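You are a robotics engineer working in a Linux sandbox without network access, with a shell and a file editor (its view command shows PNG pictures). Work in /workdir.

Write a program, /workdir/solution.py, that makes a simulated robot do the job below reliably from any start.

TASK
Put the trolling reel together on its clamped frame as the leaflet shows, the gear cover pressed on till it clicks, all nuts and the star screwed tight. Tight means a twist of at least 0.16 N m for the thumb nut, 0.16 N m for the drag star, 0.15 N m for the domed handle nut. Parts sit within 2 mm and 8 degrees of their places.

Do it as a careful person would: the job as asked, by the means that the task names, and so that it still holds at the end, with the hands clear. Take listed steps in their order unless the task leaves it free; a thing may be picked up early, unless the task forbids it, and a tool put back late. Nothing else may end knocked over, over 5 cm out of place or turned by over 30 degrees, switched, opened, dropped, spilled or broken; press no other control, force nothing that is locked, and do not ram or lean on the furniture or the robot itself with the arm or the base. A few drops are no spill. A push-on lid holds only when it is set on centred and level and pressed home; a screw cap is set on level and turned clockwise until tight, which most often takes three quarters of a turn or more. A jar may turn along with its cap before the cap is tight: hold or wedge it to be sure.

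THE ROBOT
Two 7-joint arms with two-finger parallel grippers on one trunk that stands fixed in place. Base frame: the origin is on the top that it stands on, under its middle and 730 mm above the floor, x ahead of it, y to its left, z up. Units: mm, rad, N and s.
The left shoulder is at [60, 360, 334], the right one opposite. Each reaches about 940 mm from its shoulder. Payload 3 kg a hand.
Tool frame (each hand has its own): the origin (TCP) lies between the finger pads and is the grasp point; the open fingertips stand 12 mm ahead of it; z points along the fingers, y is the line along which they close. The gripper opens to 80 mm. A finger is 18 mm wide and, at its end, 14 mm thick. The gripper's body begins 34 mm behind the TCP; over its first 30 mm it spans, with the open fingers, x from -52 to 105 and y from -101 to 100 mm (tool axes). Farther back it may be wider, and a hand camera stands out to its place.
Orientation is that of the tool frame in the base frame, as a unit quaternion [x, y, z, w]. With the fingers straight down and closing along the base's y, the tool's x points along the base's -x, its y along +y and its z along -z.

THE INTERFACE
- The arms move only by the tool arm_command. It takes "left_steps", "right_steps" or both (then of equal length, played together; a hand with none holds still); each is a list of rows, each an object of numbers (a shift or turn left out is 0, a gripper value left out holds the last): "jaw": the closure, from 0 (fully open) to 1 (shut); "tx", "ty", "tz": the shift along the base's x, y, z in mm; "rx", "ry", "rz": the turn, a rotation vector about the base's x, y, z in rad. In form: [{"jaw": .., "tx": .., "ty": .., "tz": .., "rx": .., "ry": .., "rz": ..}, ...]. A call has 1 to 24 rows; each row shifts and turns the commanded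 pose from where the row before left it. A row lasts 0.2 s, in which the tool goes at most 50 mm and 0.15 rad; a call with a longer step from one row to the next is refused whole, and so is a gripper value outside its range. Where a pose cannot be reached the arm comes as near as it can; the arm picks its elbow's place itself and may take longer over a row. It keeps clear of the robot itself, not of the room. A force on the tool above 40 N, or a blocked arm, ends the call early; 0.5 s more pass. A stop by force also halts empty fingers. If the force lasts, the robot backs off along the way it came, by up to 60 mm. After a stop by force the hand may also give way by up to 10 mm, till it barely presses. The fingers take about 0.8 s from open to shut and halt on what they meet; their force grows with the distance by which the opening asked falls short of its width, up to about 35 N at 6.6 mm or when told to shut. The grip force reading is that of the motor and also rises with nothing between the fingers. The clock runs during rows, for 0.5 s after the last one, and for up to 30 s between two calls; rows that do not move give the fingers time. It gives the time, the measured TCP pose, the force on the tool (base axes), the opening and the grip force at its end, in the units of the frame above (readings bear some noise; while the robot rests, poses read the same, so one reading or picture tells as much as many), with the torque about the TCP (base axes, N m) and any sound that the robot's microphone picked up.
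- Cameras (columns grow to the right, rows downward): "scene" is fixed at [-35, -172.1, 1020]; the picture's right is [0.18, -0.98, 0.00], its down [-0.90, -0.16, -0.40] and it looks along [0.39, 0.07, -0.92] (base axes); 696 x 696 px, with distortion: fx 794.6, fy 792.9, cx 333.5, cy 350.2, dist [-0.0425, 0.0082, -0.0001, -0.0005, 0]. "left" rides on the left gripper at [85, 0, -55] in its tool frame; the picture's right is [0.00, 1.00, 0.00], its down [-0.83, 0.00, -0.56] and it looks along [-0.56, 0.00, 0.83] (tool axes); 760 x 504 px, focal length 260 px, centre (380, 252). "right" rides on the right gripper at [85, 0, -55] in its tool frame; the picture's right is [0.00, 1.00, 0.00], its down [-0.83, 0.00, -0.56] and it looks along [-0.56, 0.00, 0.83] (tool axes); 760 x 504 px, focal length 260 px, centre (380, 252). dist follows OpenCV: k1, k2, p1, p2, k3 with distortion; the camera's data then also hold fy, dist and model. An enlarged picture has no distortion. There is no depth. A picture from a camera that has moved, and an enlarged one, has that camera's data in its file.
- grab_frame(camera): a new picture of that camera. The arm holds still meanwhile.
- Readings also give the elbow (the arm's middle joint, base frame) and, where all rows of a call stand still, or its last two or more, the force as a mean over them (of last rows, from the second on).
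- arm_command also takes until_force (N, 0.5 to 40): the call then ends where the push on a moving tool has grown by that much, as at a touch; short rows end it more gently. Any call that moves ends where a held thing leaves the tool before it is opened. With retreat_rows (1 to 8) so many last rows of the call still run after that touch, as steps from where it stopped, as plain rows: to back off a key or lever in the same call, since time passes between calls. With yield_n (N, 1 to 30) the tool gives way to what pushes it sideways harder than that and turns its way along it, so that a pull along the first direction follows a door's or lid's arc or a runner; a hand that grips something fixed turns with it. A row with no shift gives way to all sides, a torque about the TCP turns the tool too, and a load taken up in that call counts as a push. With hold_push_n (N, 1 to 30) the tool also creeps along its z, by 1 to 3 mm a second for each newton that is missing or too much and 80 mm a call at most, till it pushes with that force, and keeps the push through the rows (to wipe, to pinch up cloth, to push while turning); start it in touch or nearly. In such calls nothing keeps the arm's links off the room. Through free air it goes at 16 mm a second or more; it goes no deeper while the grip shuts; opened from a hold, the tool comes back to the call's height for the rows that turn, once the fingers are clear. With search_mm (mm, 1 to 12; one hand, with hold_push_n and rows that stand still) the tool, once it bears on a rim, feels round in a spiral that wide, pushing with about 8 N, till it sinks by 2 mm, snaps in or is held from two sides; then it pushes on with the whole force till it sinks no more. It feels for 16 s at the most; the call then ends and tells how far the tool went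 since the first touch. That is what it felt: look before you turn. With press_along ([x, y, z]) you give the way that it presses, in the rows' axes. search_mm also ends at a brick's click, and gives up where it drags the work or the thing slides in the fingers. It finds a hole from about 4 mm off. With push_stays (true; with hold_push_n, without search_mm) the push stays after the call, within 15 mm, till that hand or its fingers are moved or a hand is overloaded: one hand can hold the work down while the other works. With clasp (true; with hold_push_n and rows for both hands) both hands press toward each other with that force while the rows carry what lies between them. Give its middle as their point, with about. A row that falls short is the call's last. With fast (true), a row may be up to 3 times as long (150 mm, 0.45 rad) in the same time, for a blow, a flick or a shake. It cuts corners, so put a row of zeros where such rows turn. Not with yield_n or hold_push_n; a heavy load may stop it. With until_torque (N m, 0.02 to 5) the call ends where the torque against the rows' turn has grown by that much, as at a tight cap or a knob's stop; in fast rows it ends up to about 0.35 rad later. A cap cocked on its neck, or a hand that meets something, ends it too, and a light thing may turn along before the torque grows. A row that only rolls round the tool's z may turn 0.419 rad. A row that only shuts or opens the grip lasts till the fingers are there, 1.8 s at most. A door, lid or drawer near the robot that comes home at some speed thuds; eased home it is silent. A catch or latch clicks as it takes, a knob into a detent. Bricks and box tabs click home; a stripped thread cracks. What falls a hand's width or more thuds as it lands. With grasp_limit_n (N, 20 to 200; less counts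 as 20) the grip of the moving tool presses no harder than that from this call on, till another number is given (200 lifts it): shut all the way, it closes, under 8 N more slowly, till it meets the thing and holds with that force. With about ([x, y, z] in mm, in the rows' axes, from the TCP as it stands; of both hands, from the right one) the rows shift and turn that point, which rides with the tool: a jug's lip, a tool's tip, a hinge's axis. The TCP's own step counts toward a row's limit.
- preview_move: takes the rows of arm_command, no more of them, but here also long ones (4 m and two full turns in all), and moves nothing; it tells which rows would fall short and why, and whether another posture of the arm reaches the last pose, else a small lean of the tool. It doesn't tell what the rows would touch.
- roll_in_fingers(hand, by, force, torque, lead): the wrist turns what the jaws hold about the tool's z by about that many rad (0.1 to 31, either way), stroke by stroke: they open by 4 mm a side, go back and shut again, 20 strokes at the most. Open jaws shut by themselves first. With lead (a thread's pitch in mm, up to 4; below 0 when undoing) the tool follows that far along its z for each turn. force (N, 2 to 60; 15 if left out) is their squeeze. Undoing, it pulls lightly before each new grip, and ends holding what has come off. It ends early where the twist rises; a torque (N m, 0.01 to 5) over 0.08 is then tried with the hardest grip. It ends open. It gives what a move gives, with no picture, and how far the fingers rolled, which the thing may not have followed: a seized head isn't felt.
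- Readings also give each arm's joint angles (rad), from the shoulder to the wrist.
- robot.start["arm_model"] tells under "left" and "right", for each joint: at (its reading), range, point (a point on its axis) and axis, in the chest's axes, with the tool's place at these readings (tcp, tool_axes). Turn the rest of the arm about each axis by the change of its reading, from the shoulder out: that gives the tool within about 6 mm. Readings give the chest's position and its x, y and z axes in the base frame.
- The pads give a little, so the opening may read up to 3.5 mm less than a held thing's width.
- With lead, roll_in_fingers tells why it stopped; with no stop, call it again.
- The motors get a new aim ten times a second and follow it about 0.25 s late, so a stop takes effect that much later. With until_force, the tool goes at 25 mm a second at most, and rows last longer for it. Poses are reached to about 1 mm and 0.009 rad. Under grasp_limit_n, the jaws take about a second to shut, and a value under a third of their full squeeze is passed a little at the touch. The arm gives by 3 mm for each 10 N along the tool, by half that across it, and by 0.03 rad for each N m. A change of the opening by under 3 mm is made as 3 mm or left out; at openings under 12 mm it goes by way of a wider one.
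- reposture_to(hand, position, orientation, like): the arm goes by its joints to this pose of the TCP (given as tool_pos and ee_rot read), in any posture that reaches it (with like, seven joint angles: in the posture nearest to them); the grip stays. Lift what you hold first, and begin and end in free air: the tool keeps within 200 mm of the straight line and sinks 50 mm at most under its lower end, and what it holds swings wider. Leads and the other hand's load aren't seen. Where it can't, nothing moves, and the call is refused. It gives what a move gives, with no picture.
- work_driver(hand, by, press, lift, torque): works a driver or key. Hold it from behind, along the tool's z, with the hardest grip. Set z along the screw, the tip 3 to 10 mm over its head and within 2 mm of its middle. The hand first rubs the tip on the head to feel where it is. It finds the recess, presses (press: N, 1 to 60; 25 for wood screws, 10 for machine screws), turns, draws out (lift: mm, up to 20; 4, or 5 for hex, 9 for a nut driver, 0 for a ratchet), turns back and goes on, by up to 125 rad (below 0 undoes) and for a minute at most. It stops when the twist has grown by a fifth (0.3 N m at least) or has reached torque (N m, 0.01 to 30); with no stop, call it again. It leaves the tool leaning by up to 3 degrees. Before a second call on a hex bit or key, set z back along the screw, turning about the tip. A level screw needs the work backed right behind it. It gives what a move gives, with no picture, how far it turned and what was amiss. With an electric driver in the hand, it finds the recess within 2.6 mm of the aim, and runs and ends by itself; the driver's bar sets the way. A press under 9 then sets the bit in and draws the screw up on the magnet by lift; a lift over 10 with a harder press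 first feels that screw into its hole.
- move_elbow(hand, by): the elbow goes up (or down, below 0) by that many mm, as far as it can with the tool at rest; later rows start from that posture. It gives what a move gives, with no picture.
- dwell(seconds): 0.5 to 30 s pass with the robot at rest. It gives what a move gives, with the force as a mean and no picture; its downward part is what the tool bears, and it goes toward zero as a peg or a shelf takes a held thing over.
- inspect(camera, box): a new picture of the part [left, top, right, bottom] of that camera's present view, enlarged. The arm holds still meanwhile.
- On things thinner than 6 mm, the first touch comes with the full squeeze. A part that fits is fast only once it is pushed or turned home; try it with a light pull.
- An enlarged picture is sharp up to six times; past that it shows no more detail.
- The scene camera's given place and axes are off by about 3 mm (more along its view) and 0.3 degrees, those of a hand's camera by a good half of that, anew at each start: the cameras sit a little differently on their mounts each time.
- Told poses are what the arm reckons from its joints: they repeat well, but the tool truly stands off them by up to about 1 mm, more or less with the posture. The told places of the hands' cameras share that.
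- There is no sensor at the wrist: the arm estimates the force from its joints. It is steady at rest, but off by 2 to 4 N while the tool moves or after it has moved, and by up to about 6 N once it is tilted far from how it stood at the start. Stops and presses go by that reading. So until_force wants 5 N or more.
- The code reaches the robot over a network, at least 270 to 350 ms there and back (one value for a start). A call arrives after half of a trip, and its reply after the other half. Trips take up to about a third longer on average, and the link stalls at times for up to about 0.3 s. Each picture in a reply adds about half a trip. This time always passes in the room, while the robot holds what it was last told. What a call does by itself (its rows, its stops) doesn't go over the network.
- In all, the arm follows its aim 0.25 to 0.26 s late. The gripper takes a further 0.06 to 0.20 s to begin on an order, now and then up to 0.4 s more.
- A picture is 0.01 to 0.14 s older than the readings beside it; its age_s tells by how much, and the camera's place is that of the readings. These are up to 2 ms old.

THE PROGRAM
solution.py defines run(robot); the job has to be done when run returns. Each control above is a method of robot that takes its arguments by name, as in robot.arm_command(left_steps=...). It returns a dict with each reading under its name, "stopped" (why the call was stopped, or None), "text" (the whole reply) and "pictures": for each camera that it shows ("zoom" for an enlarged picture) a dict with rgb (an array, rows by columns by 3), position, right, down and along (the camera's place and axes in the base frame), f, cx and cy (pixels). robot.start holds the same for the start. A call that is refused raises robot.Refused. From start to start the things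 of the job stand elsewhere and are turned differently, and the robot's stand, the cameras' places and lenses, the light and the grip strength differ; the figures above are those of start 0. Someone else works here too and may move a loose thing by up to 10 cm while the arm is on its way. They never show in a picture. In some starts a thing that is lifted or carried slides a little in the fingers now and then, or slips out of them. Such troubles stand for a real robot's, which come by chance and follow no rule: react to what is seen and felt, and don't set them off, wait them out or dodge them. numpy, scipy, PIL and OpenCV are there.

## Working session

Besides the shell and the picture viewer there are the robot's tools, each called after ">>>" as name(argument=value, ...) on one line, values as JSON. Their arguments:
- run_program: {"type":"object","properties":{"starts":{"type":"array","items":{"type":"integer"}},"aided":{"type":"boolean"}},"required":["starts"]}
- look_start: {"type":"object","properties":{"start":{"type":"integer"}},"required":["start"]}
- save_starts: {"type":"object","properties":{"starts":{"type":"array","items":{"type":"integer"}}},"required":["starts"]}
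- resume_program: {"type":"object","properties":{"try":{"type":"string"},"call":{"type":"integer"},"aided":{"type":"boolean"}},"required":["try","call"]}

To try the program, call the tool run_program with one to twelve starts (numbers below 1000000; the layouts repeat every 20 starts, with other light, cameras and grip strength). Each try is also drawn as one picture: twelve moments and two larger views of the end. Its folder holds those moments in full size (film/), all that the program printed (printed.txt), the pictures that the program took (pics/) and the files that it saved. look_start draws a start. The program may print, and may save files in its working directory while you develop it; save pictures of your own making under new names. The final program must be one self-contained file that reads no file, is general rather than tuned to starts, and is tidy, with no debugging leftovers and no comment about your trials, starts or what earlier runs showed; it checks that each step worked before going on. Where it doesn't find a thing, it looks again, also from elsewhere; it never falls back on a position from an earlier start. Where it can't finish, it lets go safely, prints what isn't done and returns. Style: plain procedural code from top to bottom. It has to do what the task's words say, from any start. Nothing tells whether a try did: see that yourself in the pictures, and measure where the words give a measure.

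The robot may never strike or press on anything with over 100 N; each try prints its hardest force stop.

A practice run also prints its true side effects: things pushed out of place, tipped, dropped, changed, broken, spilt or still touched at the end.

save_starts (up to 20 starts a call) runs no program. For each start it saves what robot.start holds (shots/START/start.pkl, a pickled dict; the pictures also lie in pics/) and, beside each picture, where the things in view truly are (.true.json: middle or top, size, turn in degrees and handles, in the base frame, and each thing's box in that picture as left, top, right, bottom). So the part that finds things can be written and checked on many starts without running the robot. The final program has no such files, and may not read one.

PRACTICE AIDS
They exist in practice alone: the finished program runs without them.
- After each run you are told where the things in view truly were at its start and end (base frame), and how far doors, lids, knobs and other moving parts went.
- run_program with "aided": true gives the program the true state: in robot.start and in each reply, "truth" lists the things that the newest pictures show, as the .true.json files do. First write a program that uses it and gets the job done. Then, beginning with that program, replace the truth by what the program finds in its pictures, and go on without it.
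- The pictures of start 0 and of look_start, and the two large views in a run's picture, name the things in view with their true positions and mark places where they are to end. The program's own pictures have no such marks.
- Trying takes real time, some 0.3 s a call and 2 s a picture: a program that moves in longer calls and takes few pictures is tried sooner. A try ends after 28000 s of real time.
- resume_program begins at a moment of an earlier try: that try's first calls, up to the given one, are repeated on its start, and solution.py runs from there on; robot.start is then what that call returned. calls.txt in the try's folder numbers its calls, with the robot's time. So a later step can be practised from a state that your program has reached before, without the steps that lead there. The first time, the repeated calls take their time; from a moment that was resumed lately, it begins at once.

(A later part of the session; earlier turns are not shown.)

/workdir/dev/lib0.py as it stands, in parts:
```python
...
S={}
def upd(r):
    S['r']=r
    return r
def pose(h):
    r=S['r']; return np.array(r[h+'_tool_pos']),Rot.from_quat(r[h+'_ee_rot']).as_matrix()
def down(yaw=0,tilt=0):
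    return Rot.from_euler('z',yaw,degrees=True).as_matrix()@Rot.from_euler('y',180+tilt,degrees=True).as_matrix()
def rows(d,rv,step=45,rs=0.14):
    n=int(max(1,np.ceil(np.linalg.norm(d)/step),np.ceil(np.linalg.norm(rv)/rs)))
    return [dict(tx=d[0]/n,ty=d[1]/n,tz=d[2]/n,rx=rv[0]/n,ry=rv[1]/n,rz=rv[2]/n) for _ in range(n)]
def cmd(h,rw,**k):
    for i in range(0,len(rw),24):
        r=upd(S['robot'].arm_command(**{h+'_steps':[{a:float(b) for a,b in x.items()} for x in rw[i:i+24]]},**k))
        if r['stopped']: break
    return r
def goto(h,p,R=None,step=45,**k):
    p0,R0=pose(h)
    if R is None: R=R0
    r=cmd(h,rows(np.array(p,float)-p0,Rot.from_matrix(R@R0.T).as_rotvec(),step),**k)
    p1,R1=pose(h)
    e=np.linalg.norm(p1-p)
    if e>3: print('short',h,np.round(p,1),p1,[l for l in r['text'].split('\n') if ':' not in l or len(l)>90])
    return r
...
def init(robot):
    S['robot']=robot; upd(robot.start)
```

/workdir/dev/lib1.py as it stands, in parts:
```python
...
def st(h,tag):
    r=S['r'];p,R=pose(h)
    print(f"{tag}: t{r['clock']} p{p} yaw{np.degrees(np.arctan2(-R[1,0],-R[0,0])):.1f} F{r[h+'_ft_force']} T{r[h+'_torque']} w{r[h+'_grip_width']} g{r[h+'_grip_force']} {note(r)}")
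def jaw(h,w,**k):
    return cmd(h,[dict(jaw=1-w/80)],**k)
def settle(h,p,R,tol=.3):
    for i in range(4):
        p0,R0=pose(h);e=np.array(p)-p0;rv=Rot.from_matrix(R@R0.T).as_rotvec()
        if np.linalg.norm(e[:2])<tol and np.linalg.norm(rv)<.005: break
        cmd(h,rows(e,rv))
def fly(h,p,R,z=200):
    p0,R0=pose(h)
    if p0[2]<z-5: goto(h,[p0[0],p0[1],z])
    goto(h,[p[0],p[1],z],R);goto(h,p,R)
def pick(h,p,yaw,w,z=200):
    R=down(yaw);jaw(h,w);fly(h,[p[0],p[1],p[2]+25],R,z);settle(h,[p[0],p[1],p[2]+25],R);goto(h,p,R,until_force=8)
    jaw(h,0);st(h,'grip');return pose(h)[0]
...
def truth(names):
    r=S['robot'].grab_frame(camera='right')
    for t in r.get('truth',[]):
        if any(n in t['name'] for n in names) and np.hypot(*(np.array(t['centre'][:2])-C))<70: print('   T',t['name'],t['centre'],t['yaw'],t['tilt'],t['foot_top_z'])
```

```bash
cd /workdir; cat dev/lib0.py dev/lib1.py dev/e6.py; ls runs dev
```

```text
import numpy as np, cv2, pickle, time
from scipy.spatial.transform import Rotation as Rot
S={}
def upd(r):
    S['r']=r
    return r
def pose(h):
    r=S['r']; return np.array(r[h+'_tool_pos']),Rot.from_quat(r[h+'_ee_rot']).as_matrix()
def down(yaw=0,tilt=0):
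    return Rot.from_euler('z',yaw,degrees=True).as_matrix()@Rot.from_euler('y',180+tilt,degrees=True).as_matrix()
def rows(d,rv,step=45,rs=0.14):
    n=int(max(1,np.ceil(np.linalg.norm(d)/step),np.ceil(np.linalg.norm(rv)/rs)))
    return [dict(tx=d[0]/n,ty=d[1]/n,tz=d[2]/n,rx=rv[0]/n,ry=rv[1]/n,rz=rv[2]/n) for _ in range(n)]
def cmd(h,rw,**k):
    for i in range(0,len(rw),24):
        r=upd(S['robot'].arm_command(**{h+'_steps':[{a:float(b) for a,b in x.items()} for x in rw[i:i+24]]},**k))
        if r['stopped']: break
    return r
def goto(h,p,R=None,step=45,**k):
    p0,R0=pose(h)
    if R is None: R=R0
    r=cmd(h,rows(np.array(p,float)-p0,Rot.from_matrix(R@R0.T).as_rotvec(),step),**k)
    p1,R1=pose(h)
    e=np.linalg.norm(p1-p)
    if e>3: print('short',h,np.round(p,1),p1,[l for l in r['text'].split('\n') if ':' not in l or len(l)>90])
    return r
CAM=np.array([85,0,-55.])
def proj(pic,P):
    d=np.asarray(P,float)-pic['position']
    z=d@pic['along']
    return np.stack([pic['cx']+pic['f']*(d@pic['right'])/z,pic['cy']+pic['f']*(d@pic['down'])/z],-1)
def campic(h):
    p,R=pose(h)
    return dict(position=p+R@CAM,right=R@[0,1,0],down=R@[-.8266,0,-.5628],along=R@[-.5628,0,.8266],f=259.6,cx=380,cy=252)
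def zoom(h,P,rad):
    c=campic(h); u=proj(c,P); s=max(42,260*rad/((np.array(P)-c['position'])@c['along']))
    b=[int(u[0]-s*1.5),int(u[1]-s),int(u[0]+s*1.5),int(u[1]+s)]
    b=[max(0,b[0]),max(0,b[1]),min(760,b[2]),min(504,b[3])]
    return S['robot'].inspect(camera=h,box=b)['pictures']['zoom']
def init(robot):
    S['robot']=robot; upd(robot.start)
def note(r):
    keys=('clock','left_','right_','chest','left joints','right joints')
    return ' | '.join(l for l in r['text'].split('\n') if not l.startswith(keys+('stops so far',))).replace('the commanded pose','~').replace('the force on the tool changed by as much as was asked','UF').split('; ~')[0]
def st(h,tag):
    r=S['r'];p,R=pose(h)
    print(f"{tag}: t{r['clock']} p{p} yaw{np.degrees(np.arctan2(-R[1,0],-R[0,0])):.1f} F{r[h+'_ft_force']} T{r[h+'_torque']} w{r[h+'_grip_width']} g{r[h+'_grip_force']} {note(r)}")
def jaw(h,w,**k):
    return cmd(h,[dict(jaw=1-w/80)],**k)
def settle(h,p,R,tol=.3):
    for i in range(4):
        p0,R0=pose(h);e=np.array(p)-p0;rv=Rot.from_matrix(R@R0.T).as_rotvec()
        if np.linalg.norm(e[:2])<tol and np.linalg.norm(rv)<.005: break
        cmd(h,rows(e,rv))
def fly(h,p,R,z=200):
    p0,R0=pose(h)
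    if p0[2]<z-5: goto(h,[p0[0],p0[1],z])
    goto(h,[p[0],p[1],z],R);goto(h,p,R)
def pick(h,p,yaw,w,z=200):
    R=down(yaw);jaw(h,w);fly(h,[p[0],p[1],p[2]+25],R,z);settle(h,[p[0],p[1],p[2]+25],R);goto(h,p,R,until_force=8)
    jaw(h,0);st(h,'grip');return pose(h)[0]
def push(h,N=12,s=3,n=3):
    k=dict(search_mm=s) if s else {}
    r=cmd(h,[dict(tz=0)]*n,hold_push_n=N,**k);st(h,'push');return r
def put(h,xy,yaw,z0,z1,w,z=200,N=12,rel=True):
    R=down(yaw);fly(h,[xy[0],xy[1],z0+3],R,z);settle(h,[xy[0],xy[1],z0+3],R);st(h,'over')
    r=cmd(h,rows(np.array([0,0,z1-z0-5]),np.zeros(3),10),until_force=8);st(h,'down')
    if pose(h)[0][2]>z1+1.5:
        push(h,N)
    if rel:
        jaw(h,w);cmd(h,rows(np.array([0,0,z-pose(h)[0][2]]),np.zeros(3)))
C=np.array([340,-25.])
RODS=[C+51*np.array([np.cos(a),np.sin(a)]) for a in np.radians([180,80,-80])]
def truth(names):
    r=S['robot'].grab_frame(camera='right')
    for t in r.get('truth',[]):
        if any(n in t['name'] for n in names) and np.hypot(*(np.array(t['centre'][:2])-C))<70: print('   T',t['name'],t['centre'],t['yaw'],t['tilt'],t['foot_top_z'])
def turn(h,deg,dz=0,step=.4,**k):
    n=int(np.ceil(abs(np.radians(deg))/step));return cmd(h,[dict(rz=np.radians(deg)/n,tz=dz/n)]*n,**k)
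def yawof(h):
    R=pose(h)[1];return np.degrees(np.arctan2(-R[1,0],-R[0,0]))
def thread(h,xy,zb,zin,zrel,w,z=215,yaw=0):
    R=down(yaw);fly(h,[xy[0],xy[1],zin+4],R,z);settle(h,[xy[0],xy[1],zin+4],R);st(h,'over')
    r=cmd(h,rows(np.array([0,0,zrel-zin-4]),np.zeros(3),10),until_force=7);st(h,'down')
    if r['stopped']:
        r=cmd(h,[dict(tz=0)]*2,hold_push_n=8,search_mm=2);st(h,'search')
    if w:
        jaw(h,w);cmd(h,rows(np.array([0,0,z-pose(h)[0][2]]),np.zeros(3)))
def run(robot):
    init(robot)
    h='right';SH=C+[30,0]
    jaw(h,40);goto(h,pose(h)[0]+[0,0,100])
    print('GEAR');g=pick(h,[330,-347,30],0,60,215);thread(h,SH,0,156+g[2]-14,125,54);truth(['gear'])
    print('PINION');g=pick(h,[489,227,19],0,36,215);thread(h,C,0,113+g[2],125,26);truth(['pinion'])
    print('BLACK');g=pick(h,[350,100,27],90,50,215);thread(h,SH,0,156+g[2]-17,125,46);truth(['black'])
    print('STEEL');R=down(0);jaw(h,42);fly(h,[374,161,40],R,215);settle(h,[374,161,40],R);goto(h,[374,161,17],R,until_force=6);st(h,'touch');jaw(h,0);st(h,'grip');g=pose(h)[0]
    thread(h,SH,0,156+g[2]-8,125,42);truth(['steel'])
    print('SLEEVE');g=pick(h,[275,-269,26],0,36,215);thread(h,SH,0,156+g[2]-8,111+g[2]-8,26);truth(['sleeve'])
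    print('COVER');a=np.radians(79-90);goto(h,[250,-60,215],down(85));g=pick(h,[119-8.2*np.cos(a),-97-8.2*np.sin(a),30],169,70,215)
    goto(h,[250,-60,215],down(85)) if 0 else goto(h,pose(h)[0]+[0,0,185]);goto(h,[250,-60,215],down(85))
    thread(h,SH,0,156+g[2],125,0,yaw=0);truth(['cover'])
    r=cmd(h,[dict(tz=-1)]*6,until_force=15);st(h,'press');truth(['cover'])
    jaw(h,70);goto(h,pose(h)[0]+[0,0,20]);jaw(h,24);truth(['cover'])
    r=cmd(h,[dict(tz=-3)]*8,until_force=6);st(h,'touch')
    for N in (10,20,30):
        push(h,N,0,5);truth(['cover'])
    goto(h,pose(h)[0]+[0,0,85])
    print('STAR');g=pick(h,[330,-260,30],90,62,215);thread(h,SH,0,156+g[2]-14,127+g[2]-14,0,yaw=90);truth(['star'])
dev:
e1.py
e2.py
e3.py
e4.py
e5.py
e6.py
lib0.py
lib1.py
mont.py
vt.py

runs:
002_start0
003_start0
004_start16
005_start1
006_start1
007_start1
008_start1
009_start1
010_start1
```

>>> resume_program(try="010_start1", call=186, aided=true)

```text
start 1: the program ran to its end; ended at 586 s after 155 calls; force stops 7, the hardest at 40 N; side effects: reel star is still touched; picture: runs/011_start1/film.png
truly, at the start (base frame, mm): reel pillar middle [415.0, 100.0, 36.0], turned -90.0 degrees; reel pillar middle [415.0, 165.0, 36.0], turned -90.0 degrees; reel foot middle [482.0, 148.0, 36.0], turned -49.0 degrees; wound reel spool middle [450.0, -330.0, 56.0], turned -90.0 degrees; reel head plate middle [440.0, -186.0, 43.0], turned -83.0 degrees; small pinion middle [489.0, 227.0, 7.0], turned 89.0 degrees; main gear middle [330.0, -347.0, 19.0], turned -90.0 degrees; black drag washer middle [350.0, 100.0, 19.0], turned -90.0 degrees; steel washer middle [374.0, 161.0, 9.0], turned -89.0 degrees; white spacer sleeve middle [275.0, -269.0, 16.0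], turned 80.0 degrees; reel handle middle [239.0, -47.0, 15.0], turned -88.0 degrees; thumb nut middle [256.0, 151.0, 15.0], turned -130.0 degrees; thumb nut middle [207.0, 240.0, 7.0], turned -47.0 degrees; thumb nut middle [170.0, 59.0, 7.0], turned -86.0 degrees; gear cover middle [119.0, -97.0, 12.0], turned 79.0 degrees; drag star middle [330.0, -260.0, 19.0], turned -90.0 degrees
truly, at the end (base frame, mm): reel pillar middle [349.0, 25.0, 58.0], turned -90.0 degrees; reel pillar middle [348.0, -75.0, 58.0], turned -68.0 degrees; reel foot middle [284.0, -25.0, 58.0], turned -90.0 degrees; reel head plate middle [341.0, -25.0, 121.0], turned -90.0 degrees; small pinion middle [340.0, -25.0, 101.0], turned 88.0 degrees; main gear middle [330.0, -347.0, 19.0], turned -90.0 degrees; black drag washer middle [350.0, 100.0, 19.0], turned -90.0 degrees; steel washer middle [371.0, -25.0, 97.0], turned -90.0 degrees; white spacer sleeve middle [275.0, -269.0, 16.0], turned 80.0 degrees; reel handle middle [239.0, -47.0, 15.0], turned -88.0 degrees; thumb nut middle [256.0, 151.0, 15.0], turned -130.0 degrees; thumb nut middle [207.0, 240.0, 7.0], turned -47.0 degrees; thumb nut middle [289.0, -25.0, 101.0], turned -86.0 degrees; gear cover middle [363.0, -25.0, 106.0], turned -89.0 degrees; drag star middle [371.0, -25.0, 139.0], turned -90.0 degrees; domed handle nut middle [171.0, -176.0, 9.0], turned 150.0 degrees
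approached as far as the arm can: row 1 (row 1: joint 2, 4 at its end (1 is at the shoulder); short by 42.0 mm and 0.0 rad)']
short right [ 275 -269   26] [ 282.3 -266.   192.8] ['right hand out of reach, approached as far as the arm can: row 1 (row 1: joint 2, 4 at its end (1 is at the shoulder); short by 38.0 mm and 0.0 rad)']
grip: t490.1 p[ 282.3 -266.   192.9] yaw0.2 F[-1.3, 0.3, 0.1] T[0.02, -0.32, 0.03] w0.0 g29.9 
over: t498.4 p[369.7 -24.5 344. ] yaw-0.3 F[1.0, 0.4, 0.0] T[-0.23, -0.06, 0.18] w0.0 g30.4 
down: t501.1 p[370.  -24.7 295.7] yaw-0.3 F[-0.5, 0.3, -0.4] T[-0.19, -0.16, 0.02] w0.0 g30.8 
COVER
grip: t521.9 p[111.1 -95.7  29.2] yaw168.9 F[-0.5, 0.7, 0.0] T[-0.32, -0.32, -0.07] w54.5 g39.0 
over: t535.1 p[369.6 -25.1 189.1] yaw-0.0 F[0.0, 2.1, -1.8] T[-0.29, -0.13, 0.2] w54.5 g39.5 
down: t538.4 p[369.8 -24.4 125. ] yaw0.1 F[-2.0, 2.4, 0.4] T[-0.16, -0.35, 0.04] w54.5 g38.4 
   T gear cover [363.0, -25.0, 108.0] -89.0 1 [95.0, 120.0]
press: t541.1 p[369.  -24.1 123.4] yaw0.1 F[-3.0, 3.6, -2.4] T[-0.06, -0.34, -0.08] w54.5 g38.8 heard: snap | stopped in row 6 (right hand): UF
   T gear cover [363.0, -25.0, 106.0] -89.0 0 [94.0, 118.0]
   T gear cover [363.0, -25.0, 106.0] -89.0 0 [94.0, 118.0]
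touch: t548.5 p[369.6 -25.  130.3] yaw0.1 F[-0.9, 0.4, 1.0] T[-0.28, -0.39, 0.09] w23.5 g0.0 stopped in row 6 (right hand): UF
push: t550.2 p[369.6 -25.  130.2] yaw0.1 F[-2.9, -0.5, 9.1] T[-0.31, -0.31, 0.09] w23.5 g0.4 
   T gear cover [363.0, -25.0, 106.0] -89.0 0 [94.0, 118.0]
push: t552.5 p[369.6 -24.9 130.1] yaw0.1 F[-6.1, -1.9, 20.2] T[-0.36, -0.26, 0.1] w23.5 g0.1 
   T gear cover [363.0, -25.0, 106.0] -89.0 0 [94.0, 118.0]
push: t554.7 p[369.6 -24.9 130.1] yaw0.1 F[-8.3, -2.8, 28.9] T[-0.38, -0.2, 0.09] w23.5 g0.3 
   T gear cover [363.0, -25.0, 106.0] -89.0 0 [94.0, 118.0]
short right [369.6 -24.9 215.1] [370.2 -25.3 204.7] []
STAR
grip: t571.4 p[ 330.1 -259.6   30.2] yaw89.8 F[0.0, 1.2, -0.5] T[-0.15, -0.32, -0.1] w43.7 g39.0 
over: t578.2 p[370.2 -25.  176. ] yaw89.9 F[-0.7, -0.1, -0.7] T[-0.02, -0.21, -0.02] w43.7 g38.1 
down: t580.1 p[370.1 -24.7 156.6] yaw89.9 F[-0.6, 1.3, 0.4] T[-0.3, -0.18, 0.2] w43.7 g38.4 stopped in row 4 (right hand): UF
search: t585.1 p[370.  -24.3 150.3] yaw89.8 F[-1.0, 1.3, -0.2] T[-0.33, -0.27, 0.11] w43.7 g38.1 the right tool went since the first touch: [0.0, 0.0, 0.0] | stopped in row 2 (right hand): it sank and bears again, or is held from two sides
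   T drag star [371.0, -25.0, 139.0] -90.0 0 [134.0, 144.0]
```

```bash
cd /workdir; cat runs/011_start1/printed.txt | cut -c1-330
```

```text
GEAR
short right [ 330 -347   55] [ 331.  -347.9  114.6] ['stopped in row 4 (right hand): the force on the tool passed its limit at 40 N (the readings are from after the stop); the commanded pose is now the measured one']
short right [ 330 -347   30] [ 333.1 -348.9  109.2] ["stopped in row 1 (right hand): the force on the tool changed by as much as was asked; the commanded pose now lies on the row's line, as far along as the tool got"]
grip: t364.1 p[ 333.  -348.6  109.5] yaw-0.5 F[-0.2, 1.5, -0.5] T[-0.28, -0.15, -0.05] w0.0 g30.2 
over: t372.9 p[370.6 -25.4 255.3] yaw-0.0 F[-0.3, 2.1, 0.0] T[-0.41, -0.38, -0.08] w0.0 g30.3 
down: t377.5 p[369.8 -24.9 168.3] yaw-0.1 F[-1.7, 0.0, 0.1] T[-0.05, -0.32, 0.04] w0.0 g30.5 stopped in row 11 (right hand): UF
search: t383.1 p[372.5 -23.7 168.3] yaw-0.1 F[-0.1, 0.9, -0.2] T[-0.33, -0.19, -0.05] w0.0 g0.0 the right tool went since the first touch: [2.6, 1.1, 0.1] | stopped in row 2 (right hand): the force on the tool passed its limit at 40 N (the readings are from after the stop)
PINION
grip: t398.1 p[489.  226.   19.4] yaw0.2 F[-0.7, 0.9, 0.8] T[-0.1, -0.25, 0.05] w14.9 g39.3 
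over: t407.2 p[340.  -25.5 136.2] yaw-0.1 F[-0.3, 0.8, -0.1] T[-0.09, -0.45, -0.15] w14.9 g38.9 
down: t408.4 p[339.9 -24.7 124.3] yaw-0.1 F[-0.8, 0.8, -0.2] T[0.02, -0.21, 0.16] w14.9 g38.9 
   T small pinion [340.0, -25.0, 101.0] 86.0 0 [94.0, 108.0]
BLACK
short right [350 100  27] [349.4  99.7  44.7] ["stopped in row 1 (right hand): the force on the tool changed by as much as was asked; the commanded pose now lies on the row's line, as far along as the tool got"]
grip: t422.4 p[349.4  99.7  44.6] yaw89.8 F[0.0, 0.9, -0.4] T[-0.33, -0.37, 0.01] w0.0 g30.4 
over: t432.1 p[370.2 -24.9 187.1] yaw-0.3 F[0.6, 1.1, -1.3] T[-0.33, -0.22, -0.05] w0.0 g30.1 
down: t434.1 p[369.9 -25.2 168.1] yaw-0.3 F[-0.4, 0.5, 0.9] T[-0.16, -0.06, 0.08] w0.0 g30.2 stopped in row 4 (right hand): UF
search: t439.1 p[368.9 -22.  169. ] yaw-0.2 F[-0.1, 1.4, -0.2] T[0.05, -0.23, -0.02] w0.0 g0.0 the right tool went since the first touch: [-0.9, 3.0, 0.8] | stopped in row 2 (right hand): the force on the tool passed its limit at 40 N (the readings are from after the stop)
STEEL
short right [374 161  17] [374.2 160.5  20.5] ["stopped in row 1 (right hand): the force on the tool changed by as much as was asked; the commanded pose now lies on the row's line, as far along as the tool got"]
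touch: t453.6 p[374.2 160.5  20.5] yaw0.2 F[-0.1, 0.8, 2.1] T[-0.4, -0.3, -0.18] w42.0 g0.3 stopped in row 1 (right hand): UF
grip: t454.9 p[374.3 161.4  20.4] yaw0.2 F[-0.2, 1.1, 1.4] T[-0.27, -0.28, -0.26] w30.7 g38.8 
over: t463.4 p[369.9 -24.8 173. ] yaw-0.3 F[-1.0, 0.5, -0.5] T[-0.09, -0.2, 0.01] w30.7 g38.8 
down: t465.4 p[371.  -24.6 153.8] yaw-0.3 F[-0.8, 1.0, -0.4] T[-0.14, -0.29, -0.13] w30.7 g38.7 stopped in row 3 (right hand): UF
search: t476.1 p[371.8 -23.6 121.9] yaw-0.3 F[0.4, 0.3, -0.2] T[0.04, -0.08, 0.1] w30.7 g38.8 the right tool went since the first touch: [0.6, 0.8, 0.0] | stopped in row 2 (right hand): it sank and bears again, or is held from two sides
   T steel washer [371.0, -25.0, 97.0] -90.0 0 [96.0, 99.0]
SLEEVE
short right [ 275 -269   51] [ 277.1 -268.1  215.4] ['right hand out of reach, approached as far as the arm can: row 1 (row 1: joint 2, 4 at its end (1 is at the shoulder); short by 42.0 mm and 0.0 rad)']
short right [ 275 -269   26] [ 282.3 -266.   192.8] ['right hand out of reach, approached as far as the arm can: row 1 (row 1: joint 2, 4 at its end (1 is at the shoulder); short by 38.0 mm and 0.0 rad)']
grip: t490.1 p[ 282.3 -266.   192.9] yaw0.2 F[-1.3, 0.3, 0.1] T[0.02, -0.32, 0.03] w0.0 g29.9 
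over: t498.4 p[369.7 -24.5 344. ] yaw-0.3 F[1.0, 0.4, 0.0] T[-0.23, -0.06, 0.18] w0.0 g30.4 
down: t501.1 p[370.  -24.7 295.7] yaw-0.3 F[-0.5, 0.3, -0.4] T[-0.19, -0.16, 0.02] w0.0 g30.8 
COVER
grip: t521.9 p[111.1 -95.7  29.2] yaw168.9 F[-0.5, 0.7, 0.0] T[-0.32, -0.32, -0.07] w54.5 g39.0 
over: t535.1 p[369.6 -25.1 189.1] yaw-0.0 F[0.0, 2.1, -1.8] T[-0.29, -0.13, 0.2] w54.5 g39.5 
down: t538.4 p[369.8 -24.4 125. ] yaw0.1 F[-2.0, 2.4, 0.4] T[-0.16, -0.35, 0.04] w54.5 g38.4 
   T gear cover [363.0, -25.0, 108.0] -89.0 1 [95.0, 120.0]
press: t541.1 p[369.  -24.1 123.4] yaw0.1 F[-3.0, 3.6, -2.4] T[-0.06, -0.34, -0.08] w54.5 g38.8 heard: snap | stopped in row 6 (right hand): UF
   T gear cover [363.0, -25.0, 106.0] -89.0 0 [94.0, 118.0]
   T gear cover [363.0, -25.0, 106.0] -89.0 0 [94.0, 118.0]
touch: t548.5 p[369.6 -25.  130.3] yaw0.1 F[-0.9, 0.4, 1.0] T[-0.28, -0.39, 0.09] w23.5 g0.0 stopped in row 6 (right hand): UF
push: t550.2 p[369.6 -25.  130.2] yaw0.1 F[-2.9, -0.5, 9.1] T[-0.31, -0.31, 0.09] w23.5 g0.4 
   T gear cover [363.0, -25.0, 106.0] -89.0 0 [94.0, 118.0]
push: t552.5 p[369.6 -24.9 130.1] yaw0.1 F[-6.1, -1.9, 20.2] T[-0.36, -0.26, 0.1] w23.5 g0.1 
   T gear cover [363.0, -25.0, 106.0] -89.0 0 [94.0, 118.0]
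push: t554.7 p[369.6 -24.9 130.1] yaw0.1 F[-8.3, -2.8, 28.9] T[-0.38, -0.2, 0.09] w23.5 g0.3 
   T gear cover [363.0, -25.0, 106.0] -89.0 0 [94.0, 118.0]
short right [369.6 -24.9 215.1] [370.2 -25.3 204.7] []
STAR
grip: t571.4 p[ 330.1 -259.6   30.2] yaw89.8 F[0.0, 1.2, -0.5] T[-0.15, -0.32, -0.1] w43.7 g39.0 
over: t578.2 p[370.2 -25.  176. ] yaw89.9 F[-0.7, -0.1, -0.7] T[-0.02, -0.21, -0.02] w43.7 g38.1 
down: t580.1 p[370.1 -24.7 156.6] yaw89.9 F[-0.6, 1.3, 0.4] T[-0.3, -0.18, 0.2] w43.7 g38.4 stopped in row 4 (right hand): UF
search: t585.1 p[370.  -24.3 150.3] yaw89.8 F[-1.0, 1.3, -0.2] T[-0.33, -0.27, 0.11] w43.7 g38.1 the right tool went since the first touch: [0.0, 0.0, 0.0] | stopped in row 2 (right hand): it sank and bears again, or is held from two sides
   T drag star [371.0, -25.0, 139.0] -90.0 0 [134.0, 144.0]
```

View /workdir/runs/011_start1/film.png

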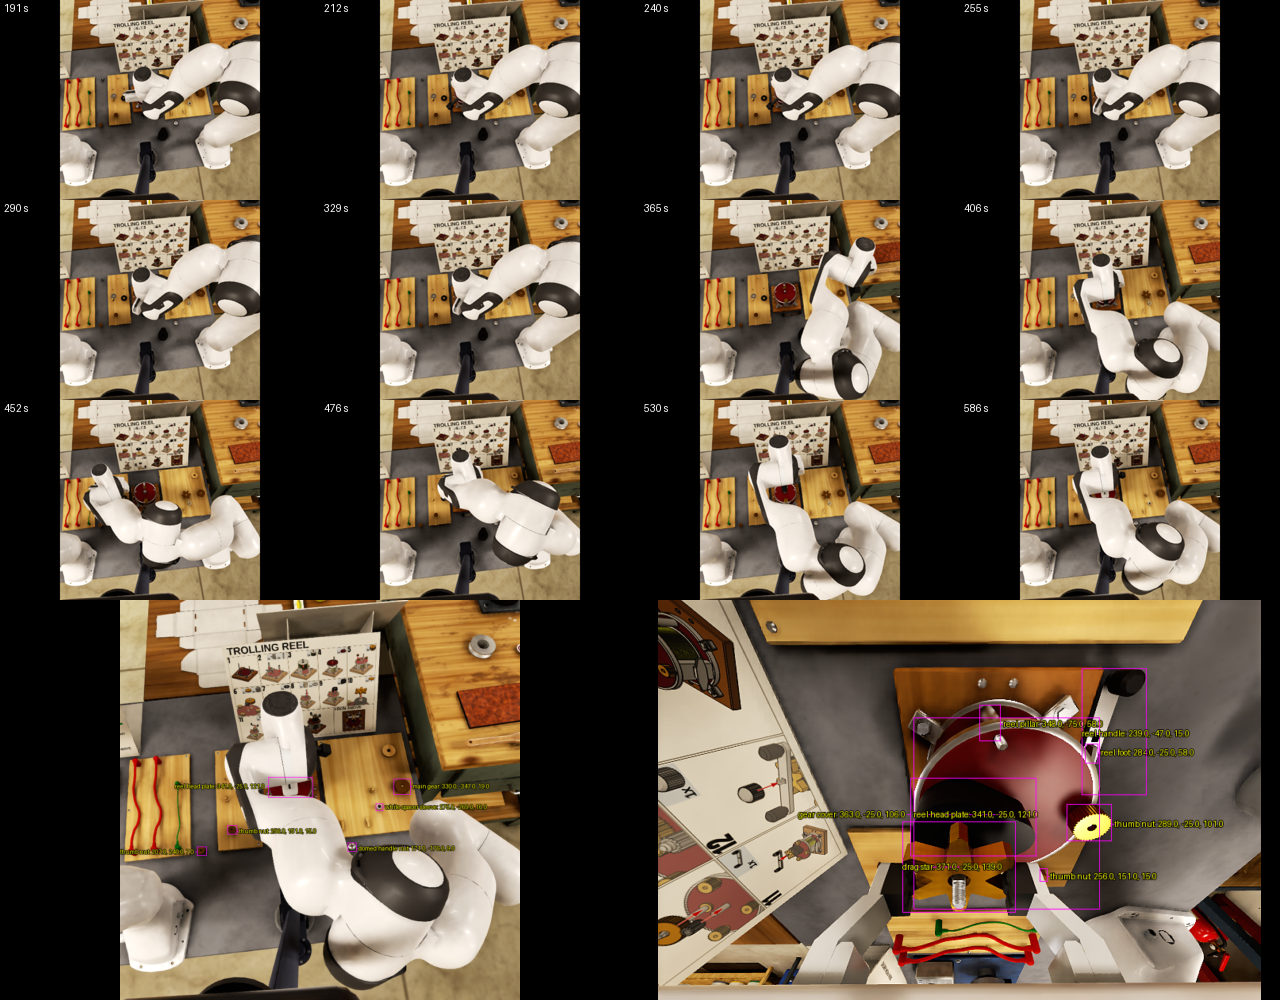

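```bash
cd /workdir; ls -la --time-style=full-iso runs/011_start1 | head
cat > dev/e7.py <<'E'
def thread(h,xy,zb,zin,zrel,w,z=215,yaw=0):
    R=down(yaw);fly(h,[xy[0],xy[1],zin+4],R,z);settle(h,[xy[0],xy[1],zin+4],R);st(h,'over')
    r=cmd(h,rows(np.array([0,0,zrel-zin-4]),np.zeros(3),10),until_force=7);st(h,'down')
    if r['stopped']:
        r=cmd(h,[dict(tz=0)]*2,hold_push_n=8,search_mm=2);st(h,'search')
    if w:
        jaw(h,w);cmd(h,rows(np.array([0,0,z-pose(h)[0][2]]),np.zeros(3)))
def up(h,z): cmd(h,rows(np.array([0,0,z-pose(h)[0][2]]),np.zeros(3)))
def J(h): print('   q',S['r'][h+'_joint angles'],S['r'][h+'_elbow'])
def rep(h,p,R,**k):
    try:
        r=upd(S['robot'].reposture_to(hand=h,position=list(map(float,p)),orientation=list(map(float,Rot.from_matrix(R).as_quat())),**k));st(h,'rep');J(h)
    except S['robot'].Refused as e: print('refused',e)
def run(robot):
    init(robot)
    h='right';SH=C+[30,0]
    jaw(h,40);goto(h,pose(h)[0]+[0,0,100])
    print('GEAR');g=pick(h,[330,-347,30],-90,60,215);thread(h,SH,0,156+g[2]-14,125,54);truth(['gear'])
    print('PINION');g=pick(h,[489,227,19],0,36,215);thread(h,C,0,113+g[2],125,26);truth(['pinion'])
    print('BLACK');g=pick(h,[350,100,27],-55,50,215);thread(h,SH,0,156+g[2]-17,125,46);truth(['black'])
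    print('STEEL');R=down(0);jaw(h,42);fly(h,[374,161,40],R,215);settle(h,[374,161,40],R);goto(h,[374,161,17],R,until_force=6);st(h,'touch');jaw(h,0);st(h,'grip');g=pose(h)[0]
    thread(h,SH,0,156+g[2]-8,125,42);truth(['steel'])
    print('SLEEVE');jaw(h,36);goto(h,[350,-250,215]);J(h);rep(h,[275,-269,150],down(0))
    for z in (100,50,26):
        goto(h,[275,-269,z],down(0));st(h,'z');J(h)
    jaw(h,0);st(h,'grip');g=pose(h)[0];up(h,215);J(h)
    thread(h,SH,0,156+g[2]-8,111+g[2]-8,26);J(h);truth(['sleeve'])
    rep(h,[340,-100,215],down(0),like=[0.7,-0.3,0,2.4,0,1.1,0.7])
    print('COVER');a=np.radians(79-90);goto(h,[250,-60,215],down(85));g=pick(h,[119-8.2*np.cos(a),-97-8.2*np.sin(a),30],169,70,215)
    goto(h,pose(h)[0]+[0,0,185]);goto(h,[250,-60,215],down(85))
    thread(h,SH,0,156+g[2],125,0,yaw=0);truth(['cover'])
    r=cmd(h,[dict(tz=-1)]*6,until_force=15);st(h,'press');truth(['cover'])
    jaw(h,70);up(h,215)
    print('STAR');g=pick(h,[330,-260,30],90,62,215);thread(h,SH,0,156+g[2]-14,127+g[2]-14,0,yaw=90);truth(['star'])
E
cat dev/lib0.py dev/lib1.py dev/e7.py > solution.py
```

```text
total 1344
drwxr-xr-x  4 agent agent    4096 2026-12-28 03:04:27.222993243 +0000 .
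drwxr-xr-x 12 agent agent    4096 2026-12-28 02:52:03.899026624 +0000 ..
-rw-r--r--  1 agent agent    7991 1970-01-01 00:00:00.000000000 +0000 calls.txt
drwxr-xr-x  2 agent agent    4096 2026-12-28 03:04:27.190993244 +0000 film
-rw-r--r--  1 agent agent 1331348 1970-01-01 00:00:00.000000000 +0000 film.png
drwxr-xr-x  2 agent agent    4096 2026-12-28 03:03:23.840971942 +0000 pics
-rw-r--r--  1 agent agent    5744 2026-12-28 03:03:23.866996088 +0000 printed.txt
-rw-r--r--  1 agent agent    5875 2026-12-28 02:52:03.909143709 +0000 solution.py
```

>>> resume_program(try="010_start1", call=186, aided=true)

```text
start 1: the program ran to its end; ended at 584 s after 136 calls; force stops 0; side effects: reel star is still touched; picture: runs/012_start1/film.png
truly, at the start (base frame, mm): reel pillar middle [415.0, 100.0, 36.0], turned -90.0 degrees; reel pillar middle [415.0, 165.0, 36.0], turned -90.0 degrees; reel foot middle [482.0, 148.0, 36.0], turned -49.0 degrees; wound reel spool middle [450.0, -330.0, 56.0], turned -90.0 degrees; reel head plate middle [440.0, -186.0, 43.0], turned -83.0 degrees; small pinion middle [489.0, 227.0, 7.0], turned 89.0 degrees; main gear middle [330.0, -347.0, 19.0], turned -90.0 degrees; black drag washer middle [350.0, 100.0, 19.0], turned -90.0 degrees; steel washer middle [374.0, 161.0, 9.0], turned -89.0 degrees; white spacer sleeve middle [275.0, -269.0, 16.0], turned 80.0 degrees; reel handle middle [239.0, -47.0, 15.0], turned -88.0 degrees; thumb nut middle [256.0, 151.0, 15.0], turned -130.0 degrees; thumb nut middle [207.0, 240.0, 7.0], turned -47.0 degrees; thumb nut middle [170.0, 59.0, 7.0], turned -86.0 degrees; gear cover middle [119.0, -97.0, 12.0], turned 79.0 degrees; drag star middle [330.0, -260.0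, 19.0], turned -90.0 degrees
truly, at the end (base frame, mm): reel pillar middle [349.0, 25.0, 58.0], turned -90.0 degrees; reel pillar middle [348.0, -75.0, 58.0], turned -68.0 degrees; reel foot middle [284.0, -25.0, 58.0], turned -90.0 degrees; reel head plate middle [340.0, -25.0, 121.0], turned -90.0 degrees; small pinion middle [340.0, -25.0, 101.0], turned 114.0 degrees; black drag washer middle [370.0, -25.0, 108.0], turned -34.0 degrees; steel washer middle [371.0, -24.0, 110.0], turned -88.0 degrees; white spacer sleeve middle [439.0, -164.0, 15.0], turned -28.0 degrees; reel handle middle [239.0, -47.0, 15.0], turned -88.0 degrees; thumb nut middle [256.0, 151.0, 15.0], turned -130.0 degrees; thumb nut middle [207.0, 240.0, 7.0], turned -47.0 degrees; thumb nut middle [289.0, -25.0, 101.0], turned -88.0 degrees; gear cover middle [362.0, -26.0, 106.0], turned -81.0 degrees; drag star middle [370.0, -25.0, 139.0], turned -90.0 degrees; domed handle nut middle [171.0, -176.0, 9.0], turned 150.0 degrees; leaflet middle [624.0, -95.0, 133.0], turned -90.0 degrees
far as the arm can: row 1 (row 1: joint 5, 6 at its end (1 is at the shoulder); short by 23.0 mm and 0.0 rad)']
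short right [370. -25. 215.] [ 279.  -258.7  167.9] ['right hand out of reach, approached as far as the arm can: row 1 (row 1: joint 5, 6 at its end (1 is at the shoulder); short by 34.0 mm and 0.0 rad)']
short right [370.  -25.  178.4] [ 286.8 -239.1  166.9] ['right hand out of reach, approached as far as the arm can: row 1 (row 1: joint 5, 6 at its end (1 is at the shoulder); short by 21.0 mm and 0.0 rad)']
over: t491.3 p[ 313.6 -173.7  168.3] yaw-0.1 F[-0.6, 0.4, -0.5] T[-0.13, -0.14, -0.09] w14.9 g39.6 right hand out of reach, approached as far as the arm can: row 1 (row 1: joint 5, 6 at its end (1 is at the shoulder); short by 32.0 mm and 0.017 rad)
down: t494.1 p[ 312.9 -173.7  119.6] yaw-0.1 F[0.4, 0.8, 0.2] T[-0.27, -0.29, 0.0] w14.9 g38.7 
   q [2.484, -0.133, -1.749, 2.489, 2.857, -0.569, -2.18] [154.0, -329.9, 645.0]
rep: t502.2 p[ 340.1 -100.3  214.8] yaw0.1 F[-1.0, -0.3, 0.5] T[-0.02, -0.36, -0.1] w25.9 g0.0 
   q [0.414, -0.33, 0.356, 2.742, 0.169, 0.717, 0.623] [21.9, -345.0, 658.0]
COVER
grip: t520.5 p[111.  -95.5  30.1] yaw168.9 F[0.0, 1.1, 1.0] T[-0.23, 0.02, 0.03] w54.2 g38.6 
over: t533.6 p[370.1 -24.9 190.1] yaw0.0 F[-0.1, 0.1, -0.4] T[-0.07, -0.12, -0.04] w54.0 g37.5 
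down: t537.2 p[369.8 -25.4 127.9] yaw0.0 F[-0.9, 0.1, 1.3] T[-0.08, -0.23, 0.17] w53.8 g36.4 stopped in row 7 (right hand): UF
search: t554.6 p[367.5 -22.7 125.6] yaw-5.0 F[-3.9, -4.7, 3.3] T[-0.17, -0.21, -0.08] w52.8 g33.5 the right tool went since the first touch: [-2.1, 2.7, -1.6]
   T gear cover [363.0, -25.0, 108.0] -82.0 1 [95.0, 120.0]
press: t557.2 p[367.1 -23.6 124.1] yaw-4.5 F[-5.3, -3.6, 1.2] T[0.21, -0.32, -0.01] w52.8 g33.8 heard: snap | stopped in row 6 (right hand): UF
   T gear cover [362.0, -26.0, 106.0] -81.0 0 [94.0, 118.0]
STAR
grip: t570.6 p[ 329.7 -259.6   30.4] yaw89.8 F[-0.8, 0.6, -0.3] T[-0.17, -0.17, -0.05] w43.7 g39.2 
over: t577.3 p[370.  -25.1 176.7] yaw89.8 F[-0.9, 1.9, -1.5] T[-0.16, -0.06, -0.03] w43.7 g38.8 
down: t579.3 p[369.9 -25.1 157.1] yaw89.8 F[-1.3, 0.6, 0.8] T[-0.09, -0.28, 0.13] w43.7 g38.6 stopped in row 4 (right hand): UF
search: t583.3 p[369.6 -24.1 150.3] yaw90.1 F[0.8, 0.1, 2.8] T[-0.16, -0.26, 0.1] w43.7 g38.1 the right tool went since the first touch: [-0.5, 1.1, -7.0] | stopped in row 2 (right hand): it sank and bears again, or is held from two sides
   T drag star [370.0, -25.0, 139.0] -90.0 0 [134.0, 144.0]
```

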